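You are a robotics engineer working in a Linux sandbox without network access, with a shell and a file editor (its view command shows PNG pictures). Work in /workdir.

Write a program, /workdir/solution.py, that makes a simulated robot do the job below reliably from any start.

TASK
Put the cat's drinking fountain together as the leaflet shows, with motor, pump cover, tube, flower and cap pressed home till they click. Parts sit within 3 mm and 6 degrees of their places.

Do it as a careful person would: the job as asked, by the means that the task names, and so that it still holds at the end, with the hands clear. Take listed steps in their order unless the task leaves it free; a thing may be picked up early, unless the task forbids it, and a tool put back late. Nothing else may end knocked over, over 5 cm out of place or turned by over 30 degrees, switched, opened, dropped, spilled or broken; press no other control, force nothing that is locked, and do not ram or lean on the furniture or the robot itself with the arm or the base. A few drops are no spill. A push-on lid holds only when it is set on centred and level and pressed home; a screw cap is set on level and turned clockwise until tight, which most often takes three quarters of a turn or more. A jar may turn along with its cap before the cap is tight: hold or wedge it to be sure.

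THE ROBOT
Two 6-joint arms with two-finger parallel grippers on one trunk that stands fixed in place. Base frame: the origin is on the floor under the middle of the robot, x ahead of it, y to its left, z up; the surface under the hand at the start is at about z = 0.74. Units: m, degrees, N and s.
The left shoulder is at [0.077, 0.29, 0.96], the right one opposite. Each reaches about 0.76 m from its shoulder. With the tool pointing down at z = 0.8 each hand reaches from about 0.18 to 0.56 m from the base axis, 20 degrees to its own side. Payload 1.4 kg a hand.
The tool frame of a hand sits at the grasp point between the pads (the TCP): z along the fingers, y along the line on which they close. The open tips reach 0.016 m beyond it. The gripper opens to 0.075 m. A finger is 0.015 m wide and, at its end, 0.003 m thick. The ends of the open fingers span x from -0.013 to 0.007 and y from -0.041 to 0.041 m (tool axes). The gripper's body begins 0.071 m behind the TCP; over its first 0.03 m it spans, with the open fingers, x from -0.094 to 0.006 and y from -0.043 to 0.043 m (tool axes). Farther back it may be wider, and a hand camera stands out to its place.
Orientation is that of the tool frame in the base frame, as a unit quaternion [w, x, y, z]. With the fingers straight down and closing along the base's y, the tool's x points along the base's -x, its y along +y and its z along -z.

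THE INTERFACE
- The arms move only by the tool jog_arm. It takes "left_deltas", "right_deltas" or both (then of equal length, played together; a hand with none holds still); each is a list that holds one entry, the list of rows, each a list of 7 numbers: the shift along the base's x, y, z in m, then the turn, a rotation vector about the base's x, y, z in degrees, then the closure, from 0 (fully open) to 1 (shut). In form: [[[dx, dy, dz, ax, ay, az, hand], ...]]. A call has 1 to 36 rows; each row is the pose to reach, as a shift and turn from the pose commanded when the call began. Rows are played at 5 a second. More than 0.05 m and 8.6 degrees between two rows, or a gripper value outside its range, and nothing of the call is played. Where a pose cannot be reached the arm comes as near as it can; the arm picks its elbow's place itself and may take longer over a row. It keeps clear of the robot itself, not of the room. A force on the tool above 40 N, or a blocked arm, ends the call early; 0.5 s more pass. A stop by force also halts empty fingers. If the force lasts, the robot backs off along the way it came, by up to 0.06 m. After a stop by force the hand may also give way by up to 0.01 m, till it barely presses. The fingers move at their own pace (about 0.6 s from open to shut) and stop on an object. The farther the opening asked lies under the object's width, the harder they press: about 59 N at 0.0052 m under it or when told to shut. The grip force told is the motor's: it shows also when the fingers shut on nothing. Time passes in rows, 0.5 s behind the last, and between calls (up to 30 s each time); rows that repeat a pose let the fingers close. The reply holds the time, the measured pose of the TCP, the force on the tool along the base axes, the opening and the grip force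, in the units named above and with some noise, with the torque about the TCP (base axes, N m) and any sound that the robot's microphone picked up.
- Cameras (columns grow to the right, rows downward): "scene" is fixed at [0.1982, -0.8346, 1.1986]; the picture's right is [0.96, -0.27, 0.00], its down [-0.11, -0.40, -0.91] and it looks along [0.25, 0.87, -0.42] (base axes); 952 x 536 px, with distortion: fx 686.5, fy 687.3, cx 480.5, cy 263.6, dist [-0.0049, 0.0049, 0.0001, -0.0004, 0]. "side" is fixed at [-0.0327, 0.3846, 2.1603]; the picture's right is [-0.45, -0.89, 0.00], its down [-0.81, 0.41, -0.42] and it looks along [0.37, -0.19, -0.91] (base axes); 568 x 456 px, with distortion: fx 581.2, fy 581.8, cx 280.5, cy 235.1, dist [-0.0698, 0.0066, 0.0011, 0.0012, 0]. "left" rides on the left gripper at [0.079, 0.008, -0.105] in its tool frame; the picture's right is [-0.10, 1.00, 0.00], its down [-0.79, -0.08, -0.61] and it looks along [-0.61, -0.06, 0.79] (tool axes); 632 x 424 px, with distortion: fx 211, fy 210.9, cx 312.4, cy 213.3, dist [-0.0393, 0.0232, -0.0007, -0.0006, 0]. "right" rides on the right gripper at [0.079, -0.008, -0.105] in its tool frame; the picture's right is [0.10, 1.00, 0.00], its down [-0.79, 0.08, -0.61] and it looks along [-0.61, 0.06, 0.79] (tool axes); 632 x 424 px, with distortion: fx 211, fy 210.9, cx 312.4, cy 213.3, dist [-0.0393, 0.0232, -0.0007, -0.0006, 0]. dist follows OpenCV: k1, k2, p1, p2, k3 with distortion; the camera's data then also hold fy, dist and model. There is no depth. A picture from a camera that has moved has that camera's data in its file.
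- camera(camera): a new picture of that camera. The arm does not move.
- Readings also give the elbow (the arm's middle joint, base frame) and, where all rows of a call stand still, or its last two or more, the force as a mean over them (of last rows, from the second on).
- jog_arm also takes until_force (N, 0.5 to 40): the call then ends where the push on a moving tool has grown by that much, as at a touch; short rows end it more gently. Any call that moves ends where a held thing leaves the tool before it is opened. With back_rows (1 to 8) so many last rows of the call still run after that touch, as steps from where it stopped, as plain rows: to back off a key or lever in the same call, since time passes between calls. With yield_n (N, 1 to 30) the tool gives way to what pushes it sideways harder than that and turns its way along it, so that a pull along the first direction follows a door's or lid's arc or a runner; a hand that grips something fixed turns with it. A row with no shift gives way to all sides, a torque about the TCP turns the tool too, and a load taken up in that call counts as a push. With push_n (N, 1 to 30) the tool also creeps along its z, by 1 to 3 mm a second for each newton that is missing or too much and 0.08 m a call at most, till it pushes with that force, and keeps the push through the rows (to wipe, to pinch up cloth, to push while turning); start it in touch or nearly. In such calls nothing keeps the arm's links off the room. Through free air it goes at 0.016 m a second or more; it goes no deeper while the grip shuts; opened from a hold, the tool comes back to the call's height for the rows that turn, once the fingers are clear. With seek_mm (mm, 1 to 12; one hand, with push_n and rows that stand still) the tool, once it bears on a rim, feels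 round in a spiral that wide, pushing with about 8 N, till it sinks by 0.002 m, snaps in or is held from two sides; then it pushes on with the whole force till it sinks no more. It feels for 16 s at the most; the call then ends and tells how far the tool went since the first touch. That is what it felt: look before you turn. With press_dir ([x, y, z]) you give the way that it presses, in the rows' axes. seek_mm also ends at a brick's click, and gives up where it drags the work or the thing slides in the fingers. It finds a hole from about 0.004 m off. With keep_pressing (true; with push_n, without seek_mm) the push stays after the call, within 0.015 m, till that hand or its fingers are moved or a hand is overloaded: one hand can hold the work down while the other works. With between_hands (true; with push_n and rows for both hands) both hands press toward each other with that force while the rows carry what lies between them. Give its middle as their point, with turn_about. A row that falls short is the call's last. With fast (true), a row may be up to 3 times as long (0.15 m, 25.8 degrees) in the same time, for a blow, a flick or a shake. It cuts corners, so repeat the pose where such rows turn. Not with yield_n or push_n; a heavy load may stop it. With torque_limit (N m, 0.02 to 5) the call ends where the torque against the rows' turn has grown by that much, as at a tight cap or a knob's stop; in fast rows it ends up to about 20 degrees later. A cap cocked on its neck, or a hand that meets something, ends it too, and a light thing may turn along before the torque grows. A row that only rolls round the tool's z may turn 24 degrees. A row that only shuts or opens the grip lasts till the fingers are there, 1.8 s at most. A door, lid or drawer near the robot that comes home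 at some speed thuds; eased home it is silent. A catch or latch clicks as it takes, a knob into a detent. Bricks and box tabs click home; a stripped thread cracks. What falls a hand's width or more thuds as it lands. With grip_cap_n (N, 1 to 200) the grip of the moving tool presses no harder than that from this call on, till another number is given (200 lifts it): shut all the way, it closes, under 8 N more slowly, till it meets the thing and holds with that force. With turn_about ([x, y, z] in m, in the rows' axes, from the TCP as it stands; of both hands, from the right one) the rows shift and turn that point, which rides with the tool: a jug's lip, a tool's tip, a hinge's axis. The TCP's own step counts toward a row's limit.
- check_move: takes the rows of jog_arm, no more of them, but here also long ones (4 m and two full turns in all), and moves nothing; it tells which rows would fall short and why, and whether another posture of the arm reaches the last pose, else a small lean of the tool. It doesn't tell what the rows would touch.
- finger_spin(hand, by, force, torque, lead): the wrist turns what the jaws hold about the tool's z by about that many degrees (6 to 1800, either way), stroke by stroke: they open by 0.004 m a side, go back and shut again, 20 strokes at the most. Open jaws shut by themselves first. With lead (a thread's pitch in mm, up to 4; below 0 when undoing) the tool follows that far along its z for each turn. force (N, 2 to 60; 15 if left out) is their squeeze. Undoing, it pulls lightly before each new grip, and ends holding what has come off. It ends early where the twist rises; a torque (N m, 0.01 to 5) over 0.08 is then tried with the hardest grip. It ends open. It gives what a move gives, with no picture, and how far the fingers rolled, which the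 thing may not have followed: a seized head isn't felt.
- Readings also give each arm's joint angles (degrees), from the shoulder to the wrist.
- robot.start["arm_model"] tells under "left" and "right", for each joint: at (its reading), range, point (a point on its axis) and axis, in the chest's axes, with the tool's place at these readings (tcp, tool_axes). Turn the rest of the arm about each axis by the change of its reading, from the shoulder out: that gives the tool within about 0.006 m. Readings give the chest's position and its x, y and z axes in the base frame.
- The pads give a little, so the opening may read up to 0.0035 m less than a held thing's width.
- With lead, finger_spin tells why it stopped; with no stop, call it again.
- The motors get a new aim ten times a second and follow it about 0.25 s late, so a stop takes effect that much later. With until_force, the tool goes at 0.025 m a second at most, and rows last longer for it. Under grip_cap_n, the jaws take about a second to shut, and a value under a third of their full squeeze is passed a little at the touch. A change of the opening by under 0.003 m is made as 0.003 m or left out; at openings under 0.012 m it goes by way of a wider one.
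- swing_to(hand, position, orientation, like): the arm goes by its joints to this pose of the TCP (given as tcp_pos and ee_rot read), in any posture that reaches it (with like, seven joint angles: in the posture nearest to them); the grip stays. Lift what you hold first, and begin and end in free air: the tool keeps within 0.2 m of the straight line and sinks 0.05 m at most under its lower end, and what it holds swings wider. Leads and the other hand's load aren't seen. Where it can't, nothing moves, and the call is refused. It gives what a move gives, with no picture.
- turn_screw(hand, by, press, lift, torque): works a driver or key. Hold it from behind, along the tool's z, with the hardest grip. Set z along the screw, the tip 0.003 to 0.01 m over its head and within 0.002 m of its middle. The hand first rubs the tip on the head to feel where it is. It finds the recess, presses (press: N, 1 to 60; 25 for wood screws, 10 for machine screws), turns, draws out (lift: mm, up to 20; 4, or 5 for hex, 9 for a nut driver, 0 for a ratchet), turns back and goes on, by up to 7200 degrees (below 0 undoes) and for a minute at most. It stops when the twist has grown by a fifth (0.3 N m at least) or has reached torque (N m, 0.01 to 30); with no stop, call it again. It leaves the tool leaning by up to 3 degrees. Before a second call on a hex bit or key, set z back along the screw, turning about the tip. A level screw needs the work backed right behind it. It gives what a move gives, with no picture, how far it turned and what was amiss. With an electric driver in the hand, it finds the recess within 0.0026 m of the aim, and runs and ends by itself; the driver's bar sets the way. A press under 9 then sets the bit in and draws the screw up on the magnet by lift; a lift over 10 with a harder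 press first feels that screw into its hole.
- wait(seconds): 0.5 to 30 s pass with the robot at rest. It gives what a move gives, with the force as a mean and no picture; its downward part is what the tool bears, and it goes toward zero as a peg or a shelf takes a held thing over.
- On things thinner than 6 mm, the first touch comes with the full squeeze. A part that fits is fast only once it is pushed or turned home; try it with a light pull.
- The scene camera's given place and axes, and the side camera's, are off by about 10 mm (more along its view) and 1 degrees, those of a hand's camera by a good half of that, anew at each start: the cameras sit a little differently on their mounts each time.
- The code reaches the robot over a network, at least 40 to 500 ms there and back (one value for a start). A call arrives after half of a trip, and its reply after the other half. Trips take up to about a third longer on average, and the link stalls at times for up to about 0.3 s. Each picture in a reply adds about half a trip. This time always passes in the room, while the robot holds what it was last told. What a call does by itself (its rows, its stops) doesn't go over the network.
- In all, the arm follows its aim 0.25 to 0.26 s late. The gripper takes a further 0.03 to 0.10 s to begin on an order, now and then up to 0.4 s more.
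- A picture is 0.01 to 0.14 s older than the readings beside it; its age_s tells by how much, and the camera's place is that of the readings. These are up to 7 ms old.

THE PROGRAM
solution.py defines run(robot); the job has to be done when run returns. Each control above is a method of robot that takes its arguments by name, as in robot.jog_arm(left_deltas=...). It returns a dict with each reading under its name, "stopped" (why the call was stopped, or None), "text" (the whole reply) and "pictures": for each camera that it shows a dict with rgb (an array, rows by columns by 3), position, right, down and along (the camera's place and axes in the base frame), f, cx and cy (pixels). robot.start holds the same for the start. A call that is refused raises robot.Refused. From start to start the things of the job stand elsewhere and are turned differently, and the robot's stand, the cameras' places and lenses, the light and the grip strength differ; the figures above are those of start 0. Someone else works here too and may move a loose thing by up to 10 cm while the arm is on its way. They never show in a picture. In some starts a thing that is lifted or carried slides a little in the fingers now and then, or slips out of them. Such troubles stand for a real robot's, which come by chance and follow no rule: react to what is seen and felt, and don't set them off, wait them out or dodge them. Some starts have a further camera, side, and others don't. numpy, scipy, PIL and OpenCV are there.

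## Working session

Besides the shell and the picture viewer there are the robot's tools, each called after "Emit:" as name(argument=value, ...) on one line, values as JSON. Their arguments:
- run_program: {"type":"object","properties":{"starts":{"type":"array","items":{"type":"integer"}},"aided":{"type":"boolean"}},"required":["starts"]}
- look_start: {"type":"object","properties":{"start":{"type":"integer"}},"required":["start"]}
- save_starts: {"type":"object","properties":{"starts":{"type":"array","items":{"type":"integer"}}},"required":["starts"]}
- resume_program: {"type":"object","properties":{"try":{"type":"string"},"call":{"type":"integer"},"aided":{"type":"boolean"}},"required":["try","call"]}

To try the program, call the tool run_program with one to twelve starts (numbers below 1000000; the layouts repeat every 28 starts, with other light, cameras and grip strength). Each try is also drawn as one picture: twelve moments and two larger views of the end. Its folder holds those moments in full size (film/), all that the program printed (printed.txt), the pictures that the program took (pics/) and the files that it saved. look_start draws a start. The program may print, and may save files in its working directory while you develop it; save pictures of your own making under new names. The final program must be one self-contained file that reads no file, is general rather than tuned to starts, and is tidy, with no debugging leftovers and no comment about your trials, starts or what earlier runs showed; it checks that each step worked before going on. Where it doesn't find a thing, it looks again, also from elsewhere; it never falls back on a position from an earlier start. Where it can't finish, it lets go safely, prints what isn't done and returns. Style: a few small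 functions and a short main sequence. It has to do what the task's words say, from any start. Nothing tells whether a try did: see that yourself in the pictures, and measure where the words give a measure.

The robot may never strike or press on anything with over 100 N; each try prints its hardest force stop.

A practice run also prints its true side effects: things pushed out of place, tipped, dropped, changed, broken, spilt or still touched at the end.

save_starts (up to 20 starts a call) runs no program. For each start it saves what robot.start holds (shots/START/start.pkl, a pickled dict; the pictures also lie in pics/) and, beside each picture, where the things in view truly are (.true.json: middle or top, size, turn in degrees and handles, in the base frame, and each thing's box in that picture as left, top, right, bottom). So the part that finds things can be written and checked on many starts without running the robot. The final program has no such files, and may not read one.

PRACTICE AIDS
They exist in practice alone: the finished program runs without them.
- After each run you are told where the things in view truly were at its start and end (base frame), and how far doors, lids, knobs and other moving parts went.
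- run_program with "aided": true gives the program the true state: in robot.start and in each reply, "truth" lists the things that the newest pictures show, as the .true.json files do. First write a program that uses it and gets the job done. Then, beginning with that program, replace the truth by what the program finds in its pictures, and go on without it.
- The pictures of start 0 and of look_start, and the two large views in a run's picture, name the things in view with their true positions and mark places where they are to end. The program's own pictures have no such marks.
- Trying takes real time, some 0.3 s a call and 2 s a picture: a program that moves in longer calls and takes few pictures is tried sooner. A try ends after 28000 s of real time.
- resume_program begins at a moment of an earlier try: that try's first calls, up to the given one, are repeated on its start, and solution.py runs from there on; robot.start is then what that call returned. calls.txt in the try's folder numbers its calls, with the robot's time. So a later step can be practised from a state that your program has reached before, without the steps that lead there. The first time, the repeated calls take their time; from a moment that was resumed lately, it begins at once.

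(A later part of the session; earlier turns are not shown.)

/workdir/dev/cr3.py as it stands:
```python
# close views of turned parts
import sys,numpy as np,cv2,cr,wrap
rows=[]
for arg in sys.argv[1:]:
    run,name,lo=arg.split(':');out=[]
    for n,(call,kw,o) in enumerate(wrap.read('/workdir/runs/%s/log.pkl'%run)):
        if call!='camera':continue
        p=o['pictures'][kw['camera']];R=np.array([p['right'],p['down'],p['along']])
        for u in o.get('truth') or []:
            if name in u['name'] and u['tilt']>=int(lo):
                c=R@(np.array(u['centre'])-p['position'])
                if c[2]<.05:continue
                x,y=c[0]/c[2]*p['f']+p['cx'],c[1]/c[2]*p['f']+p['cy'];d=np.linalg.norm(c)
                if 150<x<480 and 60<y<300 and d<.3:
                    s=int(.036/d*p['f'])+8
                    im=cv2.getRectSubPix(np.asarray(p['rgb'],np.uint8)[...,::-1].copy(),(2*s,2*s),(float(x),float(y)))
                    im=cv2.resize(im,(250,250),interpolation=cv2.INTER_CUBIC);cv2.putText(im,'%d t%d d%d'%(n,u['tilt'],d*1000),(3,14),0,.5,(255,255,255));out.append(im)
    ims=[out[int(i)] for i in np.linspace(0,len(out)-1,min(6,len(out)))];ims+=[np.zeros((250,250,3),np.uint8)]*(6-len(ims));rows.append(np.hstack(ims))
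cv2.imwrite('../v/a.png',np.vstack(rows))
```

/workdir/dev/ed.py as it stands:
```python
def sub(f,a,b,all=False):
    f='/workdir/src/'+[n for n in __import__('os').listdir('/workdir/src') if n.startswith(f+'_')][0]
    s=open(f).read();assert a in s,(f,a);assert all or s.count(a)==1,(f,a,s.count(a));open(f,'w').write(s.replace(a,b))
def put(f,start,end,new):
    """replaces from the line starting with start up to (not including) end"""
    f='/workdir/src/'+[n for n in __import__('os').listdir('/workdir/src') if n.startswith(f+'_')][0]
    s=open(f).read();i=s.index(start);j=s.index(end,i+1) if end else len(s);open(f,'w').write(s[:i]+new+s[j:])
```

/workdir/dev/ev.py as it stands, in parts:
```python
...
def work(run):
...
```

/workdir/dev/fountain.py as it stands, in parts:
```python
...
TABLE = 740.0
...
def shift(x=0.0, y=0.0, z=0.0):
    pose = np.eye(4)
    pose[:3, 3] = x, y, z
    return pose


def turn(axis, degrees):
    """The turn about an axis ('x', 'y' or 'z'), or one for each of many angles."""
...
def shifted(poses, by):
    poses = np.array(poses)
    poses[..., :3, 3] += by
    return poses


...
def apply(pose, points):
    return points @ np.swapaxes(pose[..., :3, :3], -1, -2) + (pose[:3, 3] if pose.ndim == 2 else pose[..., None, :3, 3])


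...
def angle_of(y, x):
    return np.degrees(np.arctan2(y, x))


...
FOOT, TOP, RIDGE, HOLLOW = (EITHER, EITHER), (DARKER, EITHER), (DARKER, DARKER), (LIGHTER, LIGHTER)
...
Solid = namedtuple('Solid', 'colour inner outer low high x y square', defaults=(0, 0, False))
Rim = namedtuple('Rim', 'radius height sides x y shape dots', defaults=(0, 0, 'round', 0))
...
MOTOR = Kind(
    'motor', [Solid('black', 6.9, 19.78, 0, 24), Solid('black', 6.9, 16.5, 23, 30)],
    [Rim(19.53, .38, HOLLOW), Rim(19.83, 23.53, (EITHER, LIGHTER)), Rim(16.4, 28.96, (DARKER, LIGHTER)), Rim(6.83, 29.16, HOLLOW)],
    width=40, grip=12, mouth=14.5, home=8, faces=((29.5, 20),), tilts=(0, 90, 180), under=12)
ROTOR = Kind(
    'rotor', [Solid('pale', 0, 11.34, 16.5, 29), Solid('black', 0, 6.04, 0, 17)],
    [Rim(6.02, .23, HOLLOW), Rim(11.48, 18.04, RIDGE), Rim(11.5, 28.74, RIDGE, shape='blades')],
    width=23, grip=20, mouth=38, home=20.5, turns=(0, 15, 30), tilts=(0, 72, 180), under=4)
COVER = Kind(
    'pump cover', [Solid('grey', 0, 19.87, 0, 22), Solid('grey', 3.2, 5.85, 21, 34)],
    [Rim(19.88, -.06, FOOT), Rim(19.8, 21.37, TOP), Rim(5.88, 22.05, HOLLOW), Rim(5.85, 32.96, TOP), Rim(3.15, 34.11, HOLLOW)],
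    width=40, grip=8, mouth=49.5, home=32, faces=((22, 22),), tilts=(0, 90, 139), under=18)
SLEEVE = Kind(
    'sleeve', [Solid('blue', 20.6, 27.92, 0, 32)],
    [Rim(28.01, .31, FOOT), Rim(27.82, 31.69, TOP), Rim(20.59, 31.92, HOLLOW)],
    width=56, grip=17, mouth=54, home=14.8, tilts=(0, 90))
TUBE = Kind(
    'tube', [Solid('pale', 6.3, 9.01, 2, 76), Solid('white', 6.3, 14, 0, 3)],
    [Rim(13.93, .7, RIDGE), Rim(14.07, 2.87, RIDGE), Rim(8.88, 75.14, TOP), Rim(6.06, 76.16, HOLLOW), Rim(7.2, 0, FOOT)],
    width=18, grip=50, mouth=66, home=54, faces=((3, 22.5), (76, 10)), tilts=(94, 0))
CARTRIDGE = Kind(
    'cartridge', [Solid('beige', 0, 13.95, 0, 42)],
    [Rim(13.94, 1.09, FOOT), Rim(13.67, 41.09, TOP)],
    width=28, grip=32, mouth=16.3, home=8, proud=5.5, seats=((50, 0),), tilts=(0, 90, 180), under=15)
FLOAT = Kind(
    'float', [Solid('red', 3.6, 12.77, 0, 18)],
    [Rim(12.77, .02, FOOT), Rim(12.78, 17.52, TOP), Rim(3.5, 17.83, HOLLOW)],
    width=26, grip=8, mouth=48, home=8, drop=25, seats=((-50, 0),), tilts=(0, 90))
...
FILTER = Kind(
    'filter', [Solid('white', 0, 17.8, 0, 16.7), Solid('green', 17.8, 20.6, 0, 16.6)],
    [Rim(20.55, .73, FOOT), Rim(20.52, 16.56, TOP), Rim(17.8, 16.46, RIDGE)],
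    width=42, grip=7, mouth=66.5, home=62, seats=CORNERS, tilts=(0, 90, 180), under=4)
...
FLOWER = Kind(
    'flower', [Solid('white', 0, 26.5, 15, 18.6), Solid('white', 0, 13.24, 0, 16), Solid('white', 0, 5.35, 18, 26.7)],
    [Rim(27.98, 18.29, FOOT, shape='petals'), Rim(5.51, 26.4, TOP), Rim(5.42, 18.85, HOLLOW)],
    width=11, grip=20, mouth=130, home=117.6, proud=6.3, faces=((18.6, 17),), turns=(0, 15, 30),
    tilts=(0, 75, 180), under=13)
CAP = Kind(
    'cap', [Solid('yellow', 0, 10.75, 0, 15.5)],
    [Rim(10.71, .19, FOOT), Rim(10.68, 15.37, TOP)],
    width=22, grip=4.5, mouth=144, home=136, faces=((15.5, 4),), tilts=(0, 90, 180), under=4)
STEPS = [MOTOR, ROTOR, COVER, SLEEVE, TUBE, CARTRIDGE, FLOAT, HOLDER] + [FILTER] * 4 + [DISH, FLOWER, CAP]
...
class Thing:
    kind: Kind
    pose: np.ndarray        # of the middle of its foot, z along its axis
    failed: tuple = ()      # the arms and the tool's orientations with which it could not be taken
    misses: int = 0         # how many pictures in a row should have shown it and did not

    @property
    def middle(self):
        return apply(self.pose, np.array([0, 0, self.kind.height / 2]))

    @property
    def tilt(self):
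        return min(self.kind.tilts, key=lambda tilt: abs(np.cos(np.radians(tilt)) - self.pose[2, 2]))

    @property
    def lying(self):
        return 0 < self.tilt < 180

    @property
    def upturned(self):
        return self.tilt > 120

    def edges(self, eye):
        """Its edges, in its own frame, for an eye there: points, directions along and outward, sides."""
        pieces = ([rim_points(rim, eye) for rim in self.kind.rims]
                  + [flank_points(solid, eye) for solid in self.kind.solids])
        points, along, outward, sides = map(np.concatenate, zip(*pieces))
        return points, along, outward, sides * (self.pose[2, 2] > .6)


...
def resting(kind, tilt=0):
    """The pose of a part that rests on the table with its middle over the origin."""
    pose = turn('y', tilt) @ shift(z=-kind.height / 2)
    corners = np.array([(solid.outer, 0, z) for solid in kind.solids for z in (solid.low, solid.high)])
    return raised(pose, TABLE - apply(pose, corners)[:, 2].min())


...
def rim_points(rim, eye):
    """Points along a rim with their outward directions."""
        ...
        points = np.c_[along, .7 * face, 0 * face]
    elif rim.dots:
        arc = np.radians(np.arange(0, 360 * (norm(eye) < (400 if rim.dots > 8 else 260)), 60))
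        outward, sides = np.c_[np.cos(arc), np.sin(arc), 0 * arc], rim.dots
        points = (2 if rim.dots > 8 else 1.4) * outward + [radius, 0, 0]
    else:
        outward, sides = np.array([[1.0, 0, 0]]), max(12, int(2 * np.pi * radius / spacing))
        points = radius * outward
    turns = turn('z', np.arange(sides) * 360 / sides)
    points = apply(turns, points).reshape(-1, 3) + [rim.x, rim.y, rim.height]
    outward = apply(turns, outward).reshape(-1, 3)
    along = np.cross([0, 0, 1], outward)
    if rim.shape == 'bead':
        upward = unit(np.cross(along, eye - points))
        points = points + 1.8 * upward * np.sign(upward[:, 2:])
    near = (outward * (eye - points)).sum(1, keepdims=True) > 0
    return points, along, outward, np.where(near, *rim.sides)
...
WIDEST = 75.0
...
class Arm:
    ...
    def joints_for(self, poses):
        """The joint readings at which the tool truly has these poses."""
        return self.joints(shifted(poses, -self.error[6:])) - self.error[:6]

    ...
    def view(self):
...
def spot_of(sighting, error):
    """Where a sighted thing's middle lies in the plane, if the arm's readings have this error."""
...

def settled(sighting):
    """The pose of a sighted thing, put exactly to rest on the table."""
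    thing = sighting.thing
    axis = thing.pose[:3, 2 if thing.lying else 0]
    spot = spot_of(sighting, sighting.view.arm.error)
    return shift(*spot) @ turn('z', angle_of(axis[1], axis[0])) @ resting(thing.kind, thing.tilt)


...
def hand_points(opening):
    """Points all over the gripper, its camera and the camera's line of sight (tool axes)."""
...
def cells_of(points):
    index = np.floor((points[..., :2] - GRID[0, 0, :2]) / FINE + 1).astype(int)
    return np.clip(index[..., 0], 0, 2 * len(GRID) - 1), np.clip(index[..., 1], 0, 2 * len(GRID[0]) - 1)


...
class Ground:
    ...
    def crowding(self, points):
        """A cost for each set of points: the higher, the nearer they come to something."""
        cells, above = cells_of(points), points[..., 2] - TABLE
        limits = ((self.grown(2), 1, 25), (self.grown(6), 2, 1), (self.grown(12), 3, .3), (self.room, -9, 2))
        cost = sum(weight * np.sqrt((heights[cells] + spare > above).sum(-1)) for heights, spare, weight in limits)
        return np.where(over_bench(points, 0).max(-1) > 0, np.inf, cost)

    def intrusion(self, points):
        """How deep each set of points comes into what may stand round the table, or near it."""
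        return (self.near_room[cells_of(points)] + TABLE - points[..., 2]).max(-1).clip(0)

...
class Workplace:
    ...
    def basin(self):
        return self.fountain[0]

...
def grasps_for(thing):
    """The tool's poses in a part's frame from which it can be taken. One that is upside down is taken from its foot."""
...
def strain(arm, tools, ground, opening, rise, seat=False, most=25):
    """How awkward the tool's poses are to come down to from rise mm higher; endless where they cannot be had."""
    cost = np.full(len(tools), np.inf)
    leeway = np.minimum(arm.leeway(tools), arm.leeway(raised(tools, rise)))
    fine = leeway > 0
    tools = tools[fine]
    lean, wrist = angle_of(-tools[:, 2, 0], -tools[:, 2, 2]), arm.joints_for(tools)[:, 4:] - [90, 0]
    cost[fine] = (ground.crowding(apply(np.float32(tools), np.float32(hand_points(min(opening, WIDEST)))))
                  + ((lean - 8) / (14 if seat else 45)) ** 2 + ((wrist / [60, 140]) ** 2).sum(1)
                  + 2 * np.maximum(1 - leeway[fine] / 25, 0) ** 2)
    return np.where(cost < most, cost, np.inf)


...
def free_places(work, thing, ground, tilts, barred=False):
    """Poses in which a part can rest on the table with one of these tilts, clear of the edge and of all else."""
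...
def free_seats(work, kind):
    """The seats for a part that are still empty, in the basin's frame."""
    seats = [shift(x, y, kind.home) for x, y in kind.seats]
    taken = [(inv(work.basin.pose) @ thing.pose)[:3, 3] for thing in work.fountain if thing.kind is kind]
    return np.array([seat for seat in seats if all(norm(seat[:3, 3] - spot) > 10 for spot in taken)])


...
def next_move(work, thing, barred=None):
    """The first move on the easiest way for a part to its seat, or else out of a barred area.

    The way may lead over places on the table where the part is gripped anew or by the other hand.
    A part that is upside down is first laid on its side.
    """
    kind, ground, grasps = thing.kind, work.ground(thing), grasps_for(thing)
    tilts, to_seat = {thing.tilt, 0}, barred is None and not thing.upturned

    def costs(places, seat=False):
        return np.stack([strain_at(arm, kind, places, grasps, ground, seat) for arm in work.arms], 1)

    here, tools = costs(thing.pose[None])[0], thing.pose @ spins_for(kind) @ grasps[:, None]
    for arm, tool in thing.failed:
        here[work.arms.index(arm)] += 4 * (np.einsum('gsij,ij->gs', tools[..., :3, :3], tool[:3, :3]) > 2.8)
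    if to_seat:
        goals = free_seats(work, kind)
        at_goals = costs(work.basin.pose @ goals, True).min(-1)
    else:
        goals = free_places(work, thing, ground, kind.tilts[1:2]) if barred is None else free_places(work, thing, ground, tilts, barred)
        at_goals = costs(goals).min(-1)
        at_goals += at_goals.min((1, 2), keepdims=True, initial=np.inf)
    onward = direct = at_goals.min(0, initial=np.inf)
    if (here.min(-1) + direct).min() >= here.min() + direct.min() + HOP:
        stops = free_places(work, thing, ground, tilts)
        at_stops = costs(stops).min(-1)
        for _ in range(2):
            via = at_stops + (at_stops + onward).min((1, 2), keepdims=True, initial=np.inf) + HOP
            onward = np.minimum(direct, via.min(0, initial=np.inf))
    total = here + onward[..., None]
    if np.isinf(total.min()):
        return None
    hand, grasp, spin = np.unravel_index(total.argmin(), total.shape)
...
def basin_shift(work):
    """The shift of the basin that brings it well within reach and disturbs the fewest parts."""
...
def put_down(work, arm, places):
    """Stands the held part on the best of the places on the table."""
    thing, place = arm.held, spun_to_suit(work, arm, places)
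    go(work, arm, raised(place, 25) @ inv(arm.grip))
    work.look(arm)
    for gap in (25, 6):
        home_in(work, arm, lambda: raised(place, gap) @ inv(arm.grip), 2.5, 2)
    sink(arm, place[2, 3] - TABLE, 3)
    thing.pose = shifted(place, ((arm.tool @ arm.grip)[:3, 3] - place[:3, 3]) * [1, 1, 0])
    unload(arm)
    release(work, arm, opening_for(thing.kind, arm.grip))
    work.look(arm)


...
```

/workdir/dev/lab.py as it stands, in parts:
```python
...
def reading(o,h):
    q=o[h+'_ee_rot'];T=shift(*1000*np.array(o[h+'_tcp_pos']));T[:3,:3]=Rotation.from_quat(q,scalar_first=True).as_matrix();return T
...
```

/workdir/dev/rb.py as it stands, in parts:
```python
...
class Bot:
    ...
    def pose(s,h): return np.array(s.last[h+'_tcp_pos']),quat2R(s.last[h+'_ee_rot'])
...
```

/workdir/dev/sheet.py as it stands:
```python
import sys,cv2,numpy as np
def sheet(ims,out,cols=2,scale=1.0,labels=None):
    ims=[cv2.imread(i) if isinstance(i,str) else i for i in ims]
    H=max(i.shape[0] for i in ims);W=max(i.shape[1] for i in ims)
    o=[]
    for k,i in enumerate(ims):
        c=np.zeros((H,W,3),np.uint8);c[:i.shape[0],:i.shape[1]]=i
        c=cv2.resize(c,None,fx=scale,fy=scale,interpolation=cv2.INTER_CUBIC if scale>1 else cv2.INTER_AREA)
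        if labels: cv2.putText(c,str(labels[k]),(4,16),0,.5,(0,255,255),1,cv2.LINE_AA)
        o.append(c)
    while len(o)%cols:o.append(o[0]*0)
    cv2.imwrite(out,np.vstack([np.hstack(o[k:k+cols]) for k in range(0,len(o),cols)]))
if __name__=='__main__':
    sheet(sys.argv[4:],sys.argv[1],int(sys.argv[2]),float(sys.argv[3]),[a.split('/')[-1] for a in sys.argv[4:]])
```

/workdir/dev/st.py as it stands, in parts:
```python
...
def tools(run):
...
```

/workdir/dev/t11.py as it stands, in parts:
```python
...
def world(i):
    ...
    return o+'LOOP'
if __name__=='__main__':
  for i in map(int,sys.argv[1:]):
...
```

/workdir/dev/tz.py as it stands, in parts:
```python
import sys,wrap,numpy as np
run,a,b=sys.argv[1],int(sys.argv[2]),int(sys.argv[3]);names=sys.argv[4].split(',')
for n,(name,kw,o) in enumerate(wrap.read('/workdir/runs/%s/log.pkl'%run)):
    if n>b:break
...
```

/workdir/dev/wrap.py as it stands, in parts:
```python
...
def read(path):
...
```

View /workdir/v/a.png

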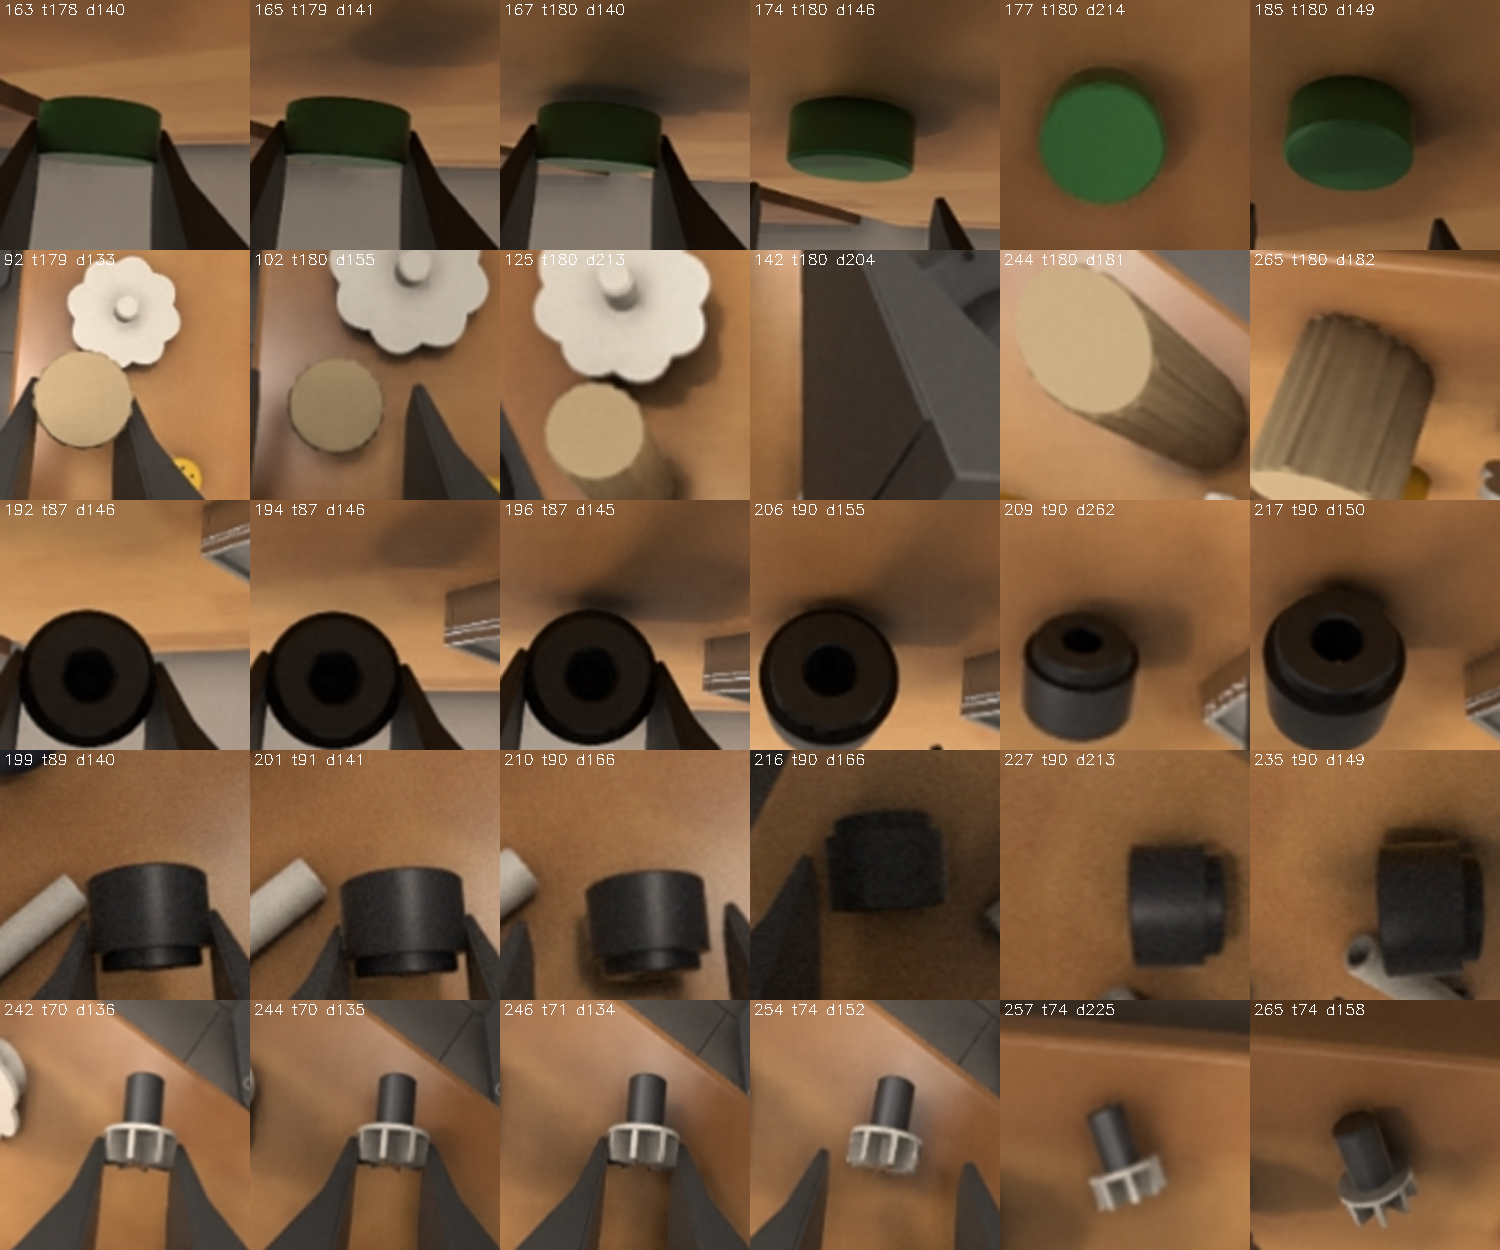

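```bash
cd /workdir/dev; cat > mv.py <<'E'
# when things that are not held move: mv.py RUN
import sys,wrap,numpy as np,re
run=sys.argv[1];last={};T=open('../runs/%s/trace.txt'%run).read().split('\n')
for n,(name,kw,o) in enumerate(wrap.read('/workdir/runs/%s/log.pkl'%run)):
    for u in o.get('truth') or []:
        if 'carbon' in u['name'] or u['name'] not in wrap.NAMES:continue
        c=1000*np.array(u['centre']);k=u['name']
        if k in last:
            m,c0,t0=last[k];held=min(np.linalg.norm(1000*np.array(L[h+'_tcp_pos'])-c) for h in('left','right'))<45 if 'left_tcp_pos' not in o else min(np.linalg.norm(1000*np.array(o[h+'_tcp_pos'])-c) for h in('left','right'))<45
            if (np.linalg.norm(c-c0)>3 or abs(u['tilt']-t0)>8) and c[2]<775 and c0[2]<775 and not held:print(k,m,'->',n,c0,c,t0,u['tilt'])
        last[k]=(n,c,u['tilt'])
    if 'left_tcp_pos' in o:L=o
E
for s in 75 74 81; do echo == $s; python mv.py 030_start$s; done; ./q 030_start75 205 226 130
```

```text
== 75
pump sleeve 222 -> 223 [439. 404. 758.] [442. 405. 756.] 5 0
pump rotor 250 -> 251 [371. 234. 754.] [391. 315. 750.] 0 74
== 74
mineral cartridge 67 -> 68 [ 350. -444.  760.] [ 350. -444.  756.] 89 89
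mineral cartridge 73 -> 74 [ 350. -441.  754.] [ 350. -437.  754.] 91 91
flower spout 144 -> 145 [ 373. -367.  753.] [ 377. -368.  758.] 0 47
pump rotor 238 -> 239 [376.  74. 755.] [376.  74. 773.] 0 0
== 81
pump rotor 104 -> 105 [396. 385. 754.] [440. 328. 750.] 0 74
#205 l sink [311.6 488.7 767.8] L[-1.3 0.1 0.7] F 0.0 w 38.9 e[4.4 -2.5 -1.5] f20.7/-2 t90.1/91
#206 l sink [311.6 487.7 767.4] L[-1.2 1.1 -1.4] F 2.4 w 38.9 e[4.4 -2.6 -1.2] f20.5/-2 t90.4/92
#207 l sink [312.6 486.8 767.3] L[-2.2 2.2 -3.7] F 3.6 w 38.9 e[4.3 -2.6 -1.2] f20.6/-2 t91.2/92
#207 RELEASE left 56
#208 l set_fingers [312.4 487.3 766.] L[-2. 1.6 -2.5] F 0.7 w 55.9 e[-0.5 -7.1 0.1] f19.2/-7 t90.8/90
#209 l release [313.1 487.4 794.2] L[-2.7 1.5 -0.7] F -0.9 w 55.9 
#210 @l [0.1 0.9 0.3 -0.2 -0.1 -0.1] trid 35/64 moto 114/67
#210 PICK left motor[314.2 473.8 759.8] [-8.7 2.3 3.9]
#212 l travel [316.9 463.2 820.9] L[-1.8 1.5 0.1] F -0.0 w 55.9 
#213 l set_fingers [316.9 463.2 820.9] L[0. 0. 0.] F -0.3 w 55.9 
#214 @l [-1. 1.4 2.1 0.1 -0.6 0.2] 
#215 l steer [319.1 464.2 794.7] L[-0.4 -1. -1.3] F 1.0 w 55.9 
#216 @l [0.1 -0. 0.9 0. -0.4 0.1] moto 99/61
#217 l steer [319.6 465.6 770.3] L[-1.4 -3.1 -3.2] F 6.1 w 55.9 
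#218 l steer [319.4 464.3 769.6] L[-2.3 -4. -4.4] F 5.0 w 55.9 
#219 l steer [318.9 464. 769.6] L[-2.7 -4.5 -5.6] F 4.2 w 55.9 
#220 @l [1.1 0.8 0.7 0.3 -0.6 0.1] 
#221 l steer [319.7 464.5 769.5] L[-4.8 -5.3 -6.7] F 7.9 w 55.9 
#222 l steer [318.1 464.7 769.] L[-5.3 -6.4 -7.3] F 9.8 w 55.9 
#223 l relax [322.7 469.8 769.6] L[-4.7 -5.1 -7.9] F 12.1 w 55.9 
#223 TROUBLE Blocked the left hand met something
#224 l travel [308.2 469.7 852.3] L[1.2 -0.8 -0.3] F 0.1 w 55.9 
#225 l set_fingers [308.3 469.7 852.3] L[-0.1 0. 0.] F -0.1 w 55.9 
#226 l steer [315.2 474.2 860.4] L[-1.4 0.1 -0.5] F 0.1 w 55.9 
```

```bash
cd /workdir/dev; cat > tf.py <<'E'
from lab import *
import wrap
def show(run,ns,hand,p,h):
    for n,(name,kw,o) in enumerate(wrap.read('/workdir/runs/%s/log.pkl'%run)):
        if n in ns and hand+'_tcp_pos' in o:
            T=reading(o,hand);print(run,n,'tcp',T[:3,3],'lean %.0f'%angle_of(-T[2,0],-T[2,2]),'side %.0f'%np.degrees(np.arcsin(T[2,1])),'top in tool',apply(inv(T),np.r_[p,740+h]),np.array(o[hand+'_joint angles']))
        if n>max(ns):break
show('030_start75',[217,222],'left',[438,402],32)
show('030_start75',[246,247,248,249,250,251],'left',[371,234],29)
show('030_start74',[142,143,144,145],'right',[373,-367],26)
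show('030_start81',[102,103,104,105],'left',[396,385],29)
E
python tf.py; ./q 030_start75 246 252 100; ./q 030_start74 140 146 100;  ./q 030_start81 100 106 100
```

```text
030_start75 217 tcp [317.2 465.9 770.5] lean -34 side 20 top in tool [-109.8   66.7  -46.7] [ -6.9  35.6   0.  130.6  11.7 128.7 -60.4]
030_start75 222 tcp [314.8 464.2 768.5] lean -33 side 19 top in tool [-109.1   70.7  -46.6] [ -6.8  35.4   0.  131.4  11.2 128.  -60.8]
030_start75 246 tcp [531.2 213.1 817.2] lean 39 side -0 top in tool [155.3  -7.2 -65.2] [ 10.5  32.    0.  109.   -0.5  90.3   0.5]
030_start75 248 tcp [373.9 233.  838.9] lean -15 side -0 top in tool [-15.6   0.7  68.2] [10.8 41.4  0.  85.5 68.4 88.8  4.4]
030_start75 249 tcp [373.7 232.9 838.8] lean -15 side 0 top in tool [-15.9   0.7  68. ] [10.8 41.4  0.  85.5 68.4 88.8  4.8]
030_start75 251 tcp [371.7 230.8 797.7] lean -16 side -1 top in tool [-6.7  3.4 27.9] [10.8 45.4  0.  88.8 61.3 88.   4.9]
030_start74 143 tcp [ 378.5 -493.1  792.6] lean -39 side -5 top in tool [-95.7  68.9 -52.3] [-10.   47.5   0.   99.6  43.5 128.5 -65. ]
030_start74 145 tcp [ 379.3 -493.1  769.1] lean -40 side -6 top in tool [-80.3  67.1 -70.7] [ -9.9  51.1   0.   99.4  39.8 128.7 -65. ]
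030_start81 102 tcp [340.3 391.3 873.5] lean 4 side -0 top in tool [-42.9 -25.5 107.5] [-18.4  15.6   0.  111.1  49.7  90.1   2.5]
030_start81 103 tcp [340.3 391.3 873.5] lean 4 side -0 top in tool [-43.1 -25.6 107.5] [-18.4  15.6   0.  111.1  49.7  90.1   2.5]
030_start81 105 tcp [343.8 391.7 818.6] lean 9 side 0 top in tool [-38.3 -24.8  56.1] [-17.9  17.7   0.  122.1  31.2  90.6   2.5]
#246 l steer [529.8 217.6 806.1] L[-1.1 -0. -2.1] F 0.7 w 55.9 
#247 @l [0.5 -0.5 -0. 0.1 -0.1 0.] basi 124/91
#247 PICK left rotor[369.3 237.1 754.9] [3.6 -1. 37.1]
#248 l travel [373.5 236.6 844.6] L[-1.6 0.2 -1.5] F 0.5 w 55.9 
#249 l set_fingers [373.3 236.5 844.5] L[0.2 0.1 0.1] F 0.0 w 38.9 
#250 @l [2. 1.7 -0.4 0.2 -0.5 -0.1] basi 374/91 trid 95/65
#251 l steer [373. 236.2 803.2] L[0.7 -1.5 -0.6] F 0.8 w 38.9 
#252 follow rotor [369.8 235. 754.9] -> [369.8 235. 754.9] False true off [21.2 80. -4.9]
#252 @l [-0.3 -0. -0. 0.1 -0.4 -0.1] basi 332/93 tube 24/65
#252 LOSE rotor [369.8 235. 754.9] true off [21.2 80. -4.9]
#252 TROUBLE Trouble the rotor is not where it was
#140 r travel [377.9 -490.2 817.7] L[-0.9 -0.4 -2.1] F 0.5 w 58.3 
#141 r set_fingers [377.8 -490.2 817.6] L[0.1 0. 0.1] F 0.4 w 58.3 
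#142 @r [-0.6 -0.4 2.8 0. -1. -0.2] 
#143 r steer [377.8 -492. 793.5] L[0.2 0.6 0.6] F 1.0 w 58.3 
#144 @r [0.1 0.2 -0.2 0. -0.5 -0.] 
#145 r steer [378.7 -491.8 769.9] L[-0.4 0.9 -0.3] F 1.0 w 58.3 
#146 @r [0.1 -0.3 0.1 -0.1 -0.4 -0.] 
#100 l release [345. 401.4 792.4] L[-0.5 0.6 1.1] F -1.1 w 43.6 
#101 @l [-0.1 1.4 -0.3 -0. -0. 0.2] 
#102 l travel [341.9 395. 874.4] L[0.7 0.7 -1.2] F -0.0 w 43.6 
#103 l set_fingers [341.8 395. 874.3] L[0. 0. 0.] F -0.2 w 43.6 
#104 @l [-1.5 0.1 0.4 -0.4 0. 0.1] basi 68/92
#105 l travel [344.2 395.6 820.1] L[0.7 -0.8 -1.3] F 0.2 w 43.6 
#106 l set_fingers [344.1 395.6 820.1] L[0.1 0. 0.] F 0.3 w 43.6 
```

```bash
cd /workdir/dev; python tz.py 030_start75 249 256 rotor | cut -c1-60; python tz.py 030_start81 103 110 rotor | cut -c1-60; for r in ../runs/02[6-9]*; do python - $r <<'E'
import sys,wrap,numpy as np
run=sys.argv[1];last={}
for n,(name,kw,o) in enumerate(wrap.read(run+'/log.pkl')):
    if 'left_tcp_pos' in o:L=o
    for u in o.get('truth') or []:
        if 'carbon' in u['name'] or u['name'] not in wrap.NAMES:continue
        c=1000*np.array(u['centre']);k=u['name']
        if k in last:
            m,c0,t0,d0=last[k]
        d=min(np.linalg.norm(1000*np.array(L[h+'_tcp_pos'])-c) for h in('left','right'))
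        if k in last and np.linalg.norm(c-c0)>15 and c[2]<765 and c0[2]<765 and d0>45 and n-m<3:print(run[8:],k,m,'->',n,c0,c-c0,t0,u['tilt'],'hand %.0f'%d0)
        last[k]=(n,c,u['tilt'],d)
E
done
```

```text
249 jog  rotor [371.0, 234.0, 754.0] t0 ([0.88, -0.16, 0.02]
250 cam  rotor [371.0, 234.0, 754.0] t0 
251 jog  rotor [391.0, 315.0, 750.0] t74 ([-0.16, -0.01, 0.8
252 cam  rotor [391.0, 315.0, 750.0] t74 
253 jog  rotor [391.0, 315.0, 750.0] t74 ([1.55, -0.29, 0.14
254 jog  rotor [391.0, 315.0, 750.0] t74 ([1.23, -0.34, -0.0
255 cam  rotor [391.0, 315.0, 750.0] t74 
256 jog  rotor [391.0, 315.0, 750.0] t74 ([2.18, -0.6, -0.38
103 jog  rotor [396.0, 385.0, 754.0] t0 ([1.35, 0.56, -0.18]
104 cam  rotor [396.0, 385.0, 754.0] t0 
105 jog  rotor [440.0, 328.0, 750.0] t74 ([0.62, 0.23, 0.17]
106 jog  rotor [440.0, 328.0, 750.0] t74 ([0.02, 0.2, 0.32],
107 jog  rotor [440.0, 328.0, 750.0] t74 ([-0.15, 0.33, 0.96
108 cam  rotor [440.0, 328.0, 750.0] t74 
109 jog  rotor [440.0, 328.0, 750.0] t74 ([0.42, -0.21, 0.64
110 jog  rotor [440.0, 328.0, 750.0] t74 ([0.42, 0.18, 0.49]
026_start21 pump sleeve 265 -> 266 [ 457. -221.  756.] [22. 48.  0.] 0 0 hand 320
026_start37 level float 535 -> 536 [ 348. -104.  749.] [ 24. -44.   0.] 0 0 hand 104
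026_start42 filter holder 590 -> 591 [587. 479. 753.] [ 44. -26.   0.] 0 0 hand 393
026_start44 pump cover 40 -> 41 [434.   9. 757.] [34. 94.  0.] 0 0 hand 474
027_start49 flower spout 772 -> 773 [ 556. -298.  753.] [66. 63.  0.] 0 0 hand 262
028_start58 filter holder 541 -> 542 [638. 303. 753.] [-88.   1.   0.] 0 0 hand 330
028_start63 level float 108 -> 109 [399. 193. 749.] [-36. -75.   0.] 0 0 hand 190
028_start67 drinking dish 787 -> 788 [ 735. -441.  757.] [-21.  -5.   0.] 0 0 hand 79
028_start67 drinking dish 789 -> 790 [ 714. -446.  757.] [-25.  -6.   0.] 0 0 hand 80
028_start71 mineral cartridge 307 -> 308 [ 446. -417.  761.] [  6. -57.   0.] 0 0 hand 427
028_start73 bubbler cap 404 -> 405 [ 344. -129.  748.] [-25. -91.   0.] 0 0 hand 148
029_start74 pump sleeve 51 -> 52 [446.  54. 756.] [78. -7.  0.] 0 0 hand 442
029_start81 bubbler cap 354 -> 355 [ 466. -249.  748.] [-83. -35.   0.] 0 0 hand 251
```

```bash
cd /workdir/dev; python - <<'E'
import wrap
for n,(c,k,o) in enumerate(wrap.read('/workdir/runs/029_start79/log.pkl')):
    if 'time_s' in o:t=o['time_s']
    if n>=746 and c=='camera':
        for u in o['truth']:
            if 'flower' in u['name']:print(n,round(t),u['tilt'],end=' | ')
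E
python cr3.py 029_start79:flower:150 030_start74:flower:40 030_start75:rotor:60
```

```text
767 1438 165 | 769 1440 174 | 774 1452 180 | 776 1454 180 | 778 1456 180 | 783 1468 180 | 785 1470 180 | 787 1472 180 | 792 1485 180 | 794 1487 180 | 796 1490 179 | 798 1492 179 | 813 1517 179 | 815 1520 177 | 820 1535 180 | 822 1537 180 | 834 1561 178 | 837 1564 176 | 843 1584 180 | 844 1584 180 | 852 1600 180 | 854 1602 180 | 857 1606 174 | 862 1624 180 | 864 1626 180 | 870 1635 173 | 875 1648 180 | 877 1650 180 | 883 1658 179 | 893 1680 179 | 898 1693 180 | 900 1695 180 | 
```

View /workdir/v/a.png

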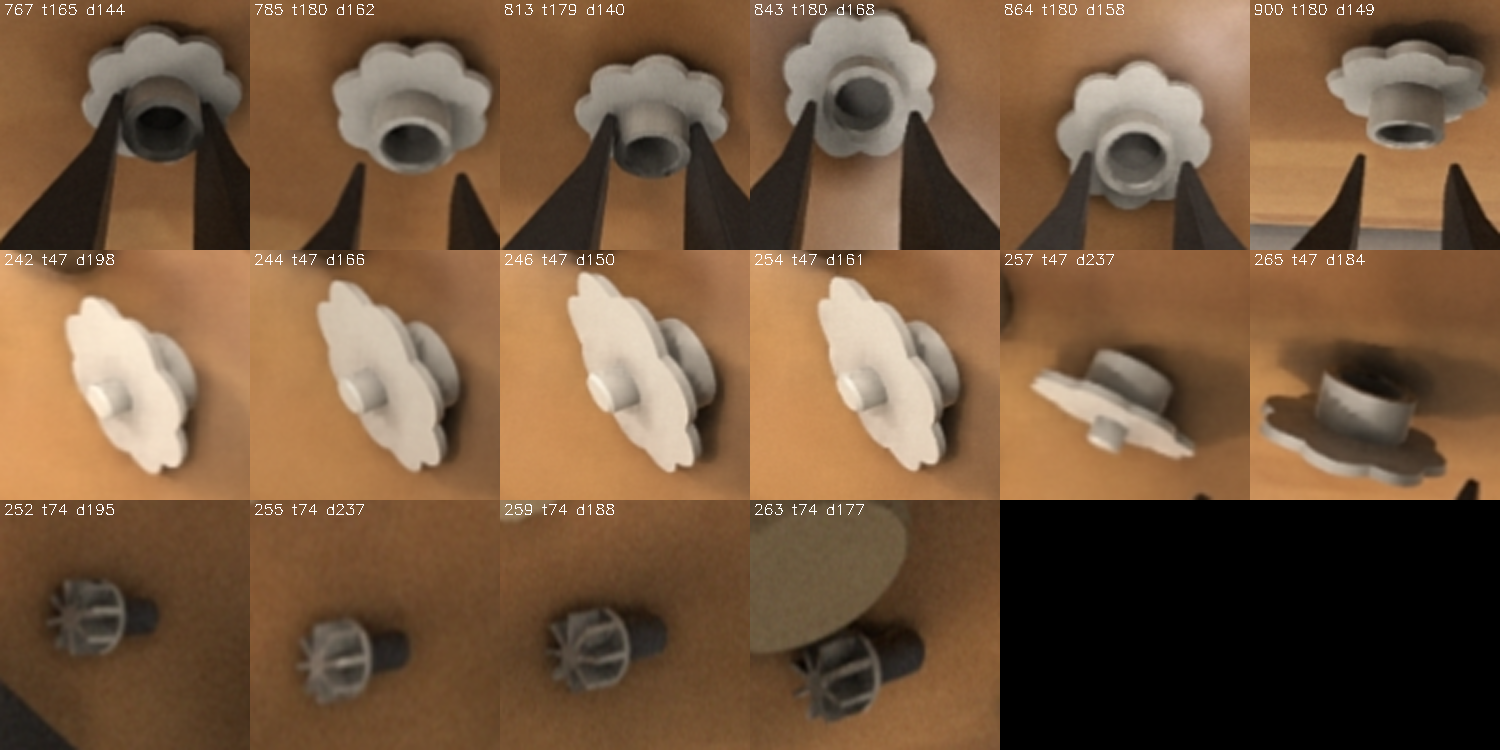

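```bash
cd /workdir/dev; python - <<'E'
from ed import *
sub('b',"tilts=(0, 72, 180)","tilts=(0, 74, 180)")
sub('b',"tilts=(0, 75, 180)","tilts=(0, 47, 180)")
sub('b',"Solid('green', 17.8, 20.6, 0, 16.6)","Solid('green', 0, 20.6, 0, 16.6)")
sub('b',"    misses: int = 0 ","    fallen: bool = False    # whether it was lost and found again, and so may lie any way up\n    misses: int = 0 ")
sub('b',"""    turns = turn('z', np.arange(sides) * 360 / sides)""","""    turns = turn('z', (np.arange(sides) + (rim.shape == 'petals') / 2) * 360 / sides)""")
sub('b',"""([rim_points(rim, eye) for rim in self.kind.rims]
""","""([rim_points(rim, eye) for rim in self.kind.rims if rim.shape != 'blades' or not self.tilt]
""")
sub('b',"Rim(5.42, 18.85, HOLLOW)],","Rim(5.42, 18.85, HOLLOW)],")
sub('f',"""def settled(sighting):
    \"\"\"The pose of a sighted thing, put exactly to rest on the table.\"\"\"
    thing = sighting.thing
    axis = thing.pose[:3, 2 if thing.lying else 0]
    spot = spot_of(sighting, sighting.view.arm.error)
    return shift(*spot) @ turn('z', angle_of(axis[1], axis[0])) @ resting(thing.kind, thing.tilt)
""","""def at_rest(thing, spot):
    \"\"\"The pose in which a thing comes to rest on the table at this spot.\"\"\"
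    axis = thing.pose[:3, 2 if thing.lying else 0]
    return shift(*spot) @ turn('z', angle_of(axis[1], axis[0])) @ resting(thing.kind, thing.tilt)


def settled(sighting):
    return at_rest(sighting.thing, spot_of(sighting, sighting.view.arm.error))
""")
sub('j',"""    thing.pose = shifted(place, ((arm.tool @ arm.grip)[:3, 3] - place[:3, 3]) * [1, 1, 0])
""","""    thing.pose = shifted(place, (arm.tool @ arm.grip - place)[:3, 3])
    thing.pose = at_rest(thing, thing.middle[:2])
""")
sub('g',"""    def intrusion(self, points):""","""    def closeness(self, points):
        \"\"\"A cost for each set of points that comes within a finger's width of something.\"\"\"
        return 7 * np.sqrt((self.grown(16)[cells_of(points)] + TABLE > points[..., 2]).sum(-1))

    def intrusion(self, points):""")
sub('i',"""    tools = tools[fine]
    lean, wrist = angle_of(-tools[:, 2, 0], -tools[:, 2, 2]), arm.joints_for(tools)[:, 4:] - [90, 0]
    cost[fine] = (ground.crowding(apply(np.float32(tools), np.float32(hand_points(min(opening, WIDEST)))))
""","""    tools, hand = tools[fine], np.float32(hand_points(min(opening, WIDEST)))
    lean, wrist = angle_of(-tools[:, 2, 0], -tools[:, 2, 2]), arm.joints_for(tools)[:, 4:] - [90, 0]
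    points, steep = apply(np.float32(tools), hand), (abs(lean - 10) > 32) & (not seat)
    cost[fine] = (ground.crowding(points) + steep * ground.closeness(points[:, hand[:, 2] < -45])
""")
sub('i','''    A part that is upside down is first laid on its side.
    """
    kind, ground, grasps = thing.kind, work.ground(thing), grasps_for(thing)
    tilts, to_seat = {thing.tilt, 0}, barred is None and not thing.upturned
''','''    A part that is upside down is first laid on its side. As a hand low over the table can turn
    by a right angle at most, a squat part may be let go a little askew, to settle by itself.
    """
    kind, ground, grasps = thing.kind, work.ground(thing), grasps_for(thing)
    tilts, to_seat = {thing.tilt, 0, 12 * (thing.lying and kind not in (TUBE, ROTOR))}, barred is None and not thing.upturned
''')
sub('i','''    else:
        goals = free_places(work, thing, ground, kind.tilts[1:2]) if barred is None else free_places(work, thing, ground, tilts, barred)
''','''    else:
        sideways = (75, 82) if kind is FLOWER else (90, 102)
        goals = free_places(work, thing, ground, sideways) if barred is None else free_places(work, thing, ground, tilts, barred)
''')
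sub('i',"stops = free_places(work, thing, ground, tilts)","stops = free_places(work, thing, ground, {thing.tilt} if thing.upturned else tilts)")
E
cat > t12.py <<'E'
# planner dry run for fallen parts
from t11 import world
from lab import *
import time
from multiprocessing import Pool
def job(i):
    out=[]
    for k in (MOTOR,ROTOR,COVER,SLEEVE,CARTRIDGE,FLOAT,FILTER,FLOWER,CAP):
        for tilt in k.tilts[1:]:
            w=world(i);w.basin.pose=shifted(w.basin.pose,basin_shift(w)) if 0 else w.basin.pose
            b=w.basin.middle;w.basin.pose=shifted(w.basin.pose,[min(0,480-b[0]),0,0])
            for s in STEPS[:STEPS.index(k)]:
                t=next(t for t in w.loose if t.kind is s);w.loose.remove(t);t.pose=w.basin.pose@free_seats(w,s)[0];w.fountain.append(t)
            t=next(t for t in w.loose if t.kind is k)
            w.loose=[u for u in w.loose if u is t or norm(u.middle-w.basin.middle)>135]
            if norm(t.middle-w.basin.middle)<135:t.pose=free_places(w,t,w.ground(t),[0])[0]
            t.pose=shift(*t.middle[:2])@turn('z',np.random.default_rng(i).uniform(0,360))@resting(k,tilt);o='';t0=time.time()
            for _ in range(6):
                m=next_move(w,t)
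                if m is None:o+='FAIL';break
                T=t.pose@m.grasp;o+='%s%.0f'%(m.arm.hand[0],angle_of(-T[2,0],-T[2,2]))
                if m.is_seat:o+='S';break
                t.pose=m.place;o+='>%.0f '%np.degrees(np.arccos(np.clip(m.place[2,2],-1,1)));t.pose=at_rest(t,t.middle[:2])
            out.append('%s%d: %s (%.0fs)'%(k.name[-5:],tilt,o,time.time()-t0))
    return i,out
if __name__=='__main__':
    for i,o in Pool(2).imap(job,list(map(int,sys.argv[1:]))):print(i,' | '.join(o))
E
sed -n 30,60p t11.py | head -20; python t12.py 0 1
```

```text
        t.pose=m.place
        if barred is not None and t not in in_the_way(w,barred): return o
    return o+'LOOP'
if __name__=='__main__':
  for i in map(int,sys.argv[1:]):
    w=world(i);t0=time.time();by=basin_shift(w);o=[]
    if by.any():
        area=swept(w.basin,by,14)
        for t in in_the_way(w,area): o.append('(%s %s)'%(t.kind.name[-4:],do(w,t,cv2.dilate(np.uint8(area),disc(14))>0)))
        try: a,g=wall_grasp(w,by)
        except Trouble: o.append('NOSLIDE')
        w.basin.pose=shifted(w.basin.pose,by)
    for k in STEPS:
        ts=[t for t in w.loose if t.kind is k]
        if ts:
            r=do(w,ts[0]);o.append(k.name[-4:]+':'+r)
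            if 'FAIL' in r:w.loose.remove(ts[0]);continue
            p=w.fountain[-1] if k.faces else w.fountain[5] if k is DISH else None
            if p:
                try:
0 motor90: r45>12 l15S (5s) | motor180: l45>102 r10>90 r-25>12 l10S (11s) | rotor74: l18>74 l49>0 l10S (6s) | rotor180: l50>102 r31>74 r-19>0 l10S (7s) | cover90: l-25>12 l10S (5s) | cover139: r34>102 l50>12 l10S (8s) | leeve90: l30>12 l10S (5s) | ridge90: r50>12 r20S (5s) | ridge180: r50>102 r-25>12 r20S (6s) | float90: r50>12 l15S (5s) | ilter90: r50>12 r10S (5s) | ilter180: r-25>102 r10>90 r-25>12 l10S (12s) | lower47: r22>12 l20S (5s) | lower180: FAIL (2s) | cap90: r-35>12 l15S (6s) | cap180: r-30>102 r25>90 r-30>12 l25S (12s)
1 motor90: r50>12 r10S (4s) | motor180: l50>102 l-25>12 r15S (4s) | rotor74: l49>0 r10S (3s) | rotor180: l-30>102 l6>74 l-19>0 r10S (6s) | cover90: l40>12 r20S (4s) | cover139: l30>102 l45>12 r10S (6s) | leeve90: l45>12 r20S (3s) | ridge90: r50>12 r15S (5s) | ridge180: r-25>102 r20>90 l-30>12 r15S (10s) | float90: r50>12 l25S (5s) | ilter90: r50>12 r15S (5s) | ilter180: r50>102 l10>90 l-25>12 r15S (11s) | lower47: r47S (0s) | lower180: FAIL (2s) | cap90: FAIL (5s) | cap180: r-30>102 r20>90 r-30>12 r15S (11s)
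```

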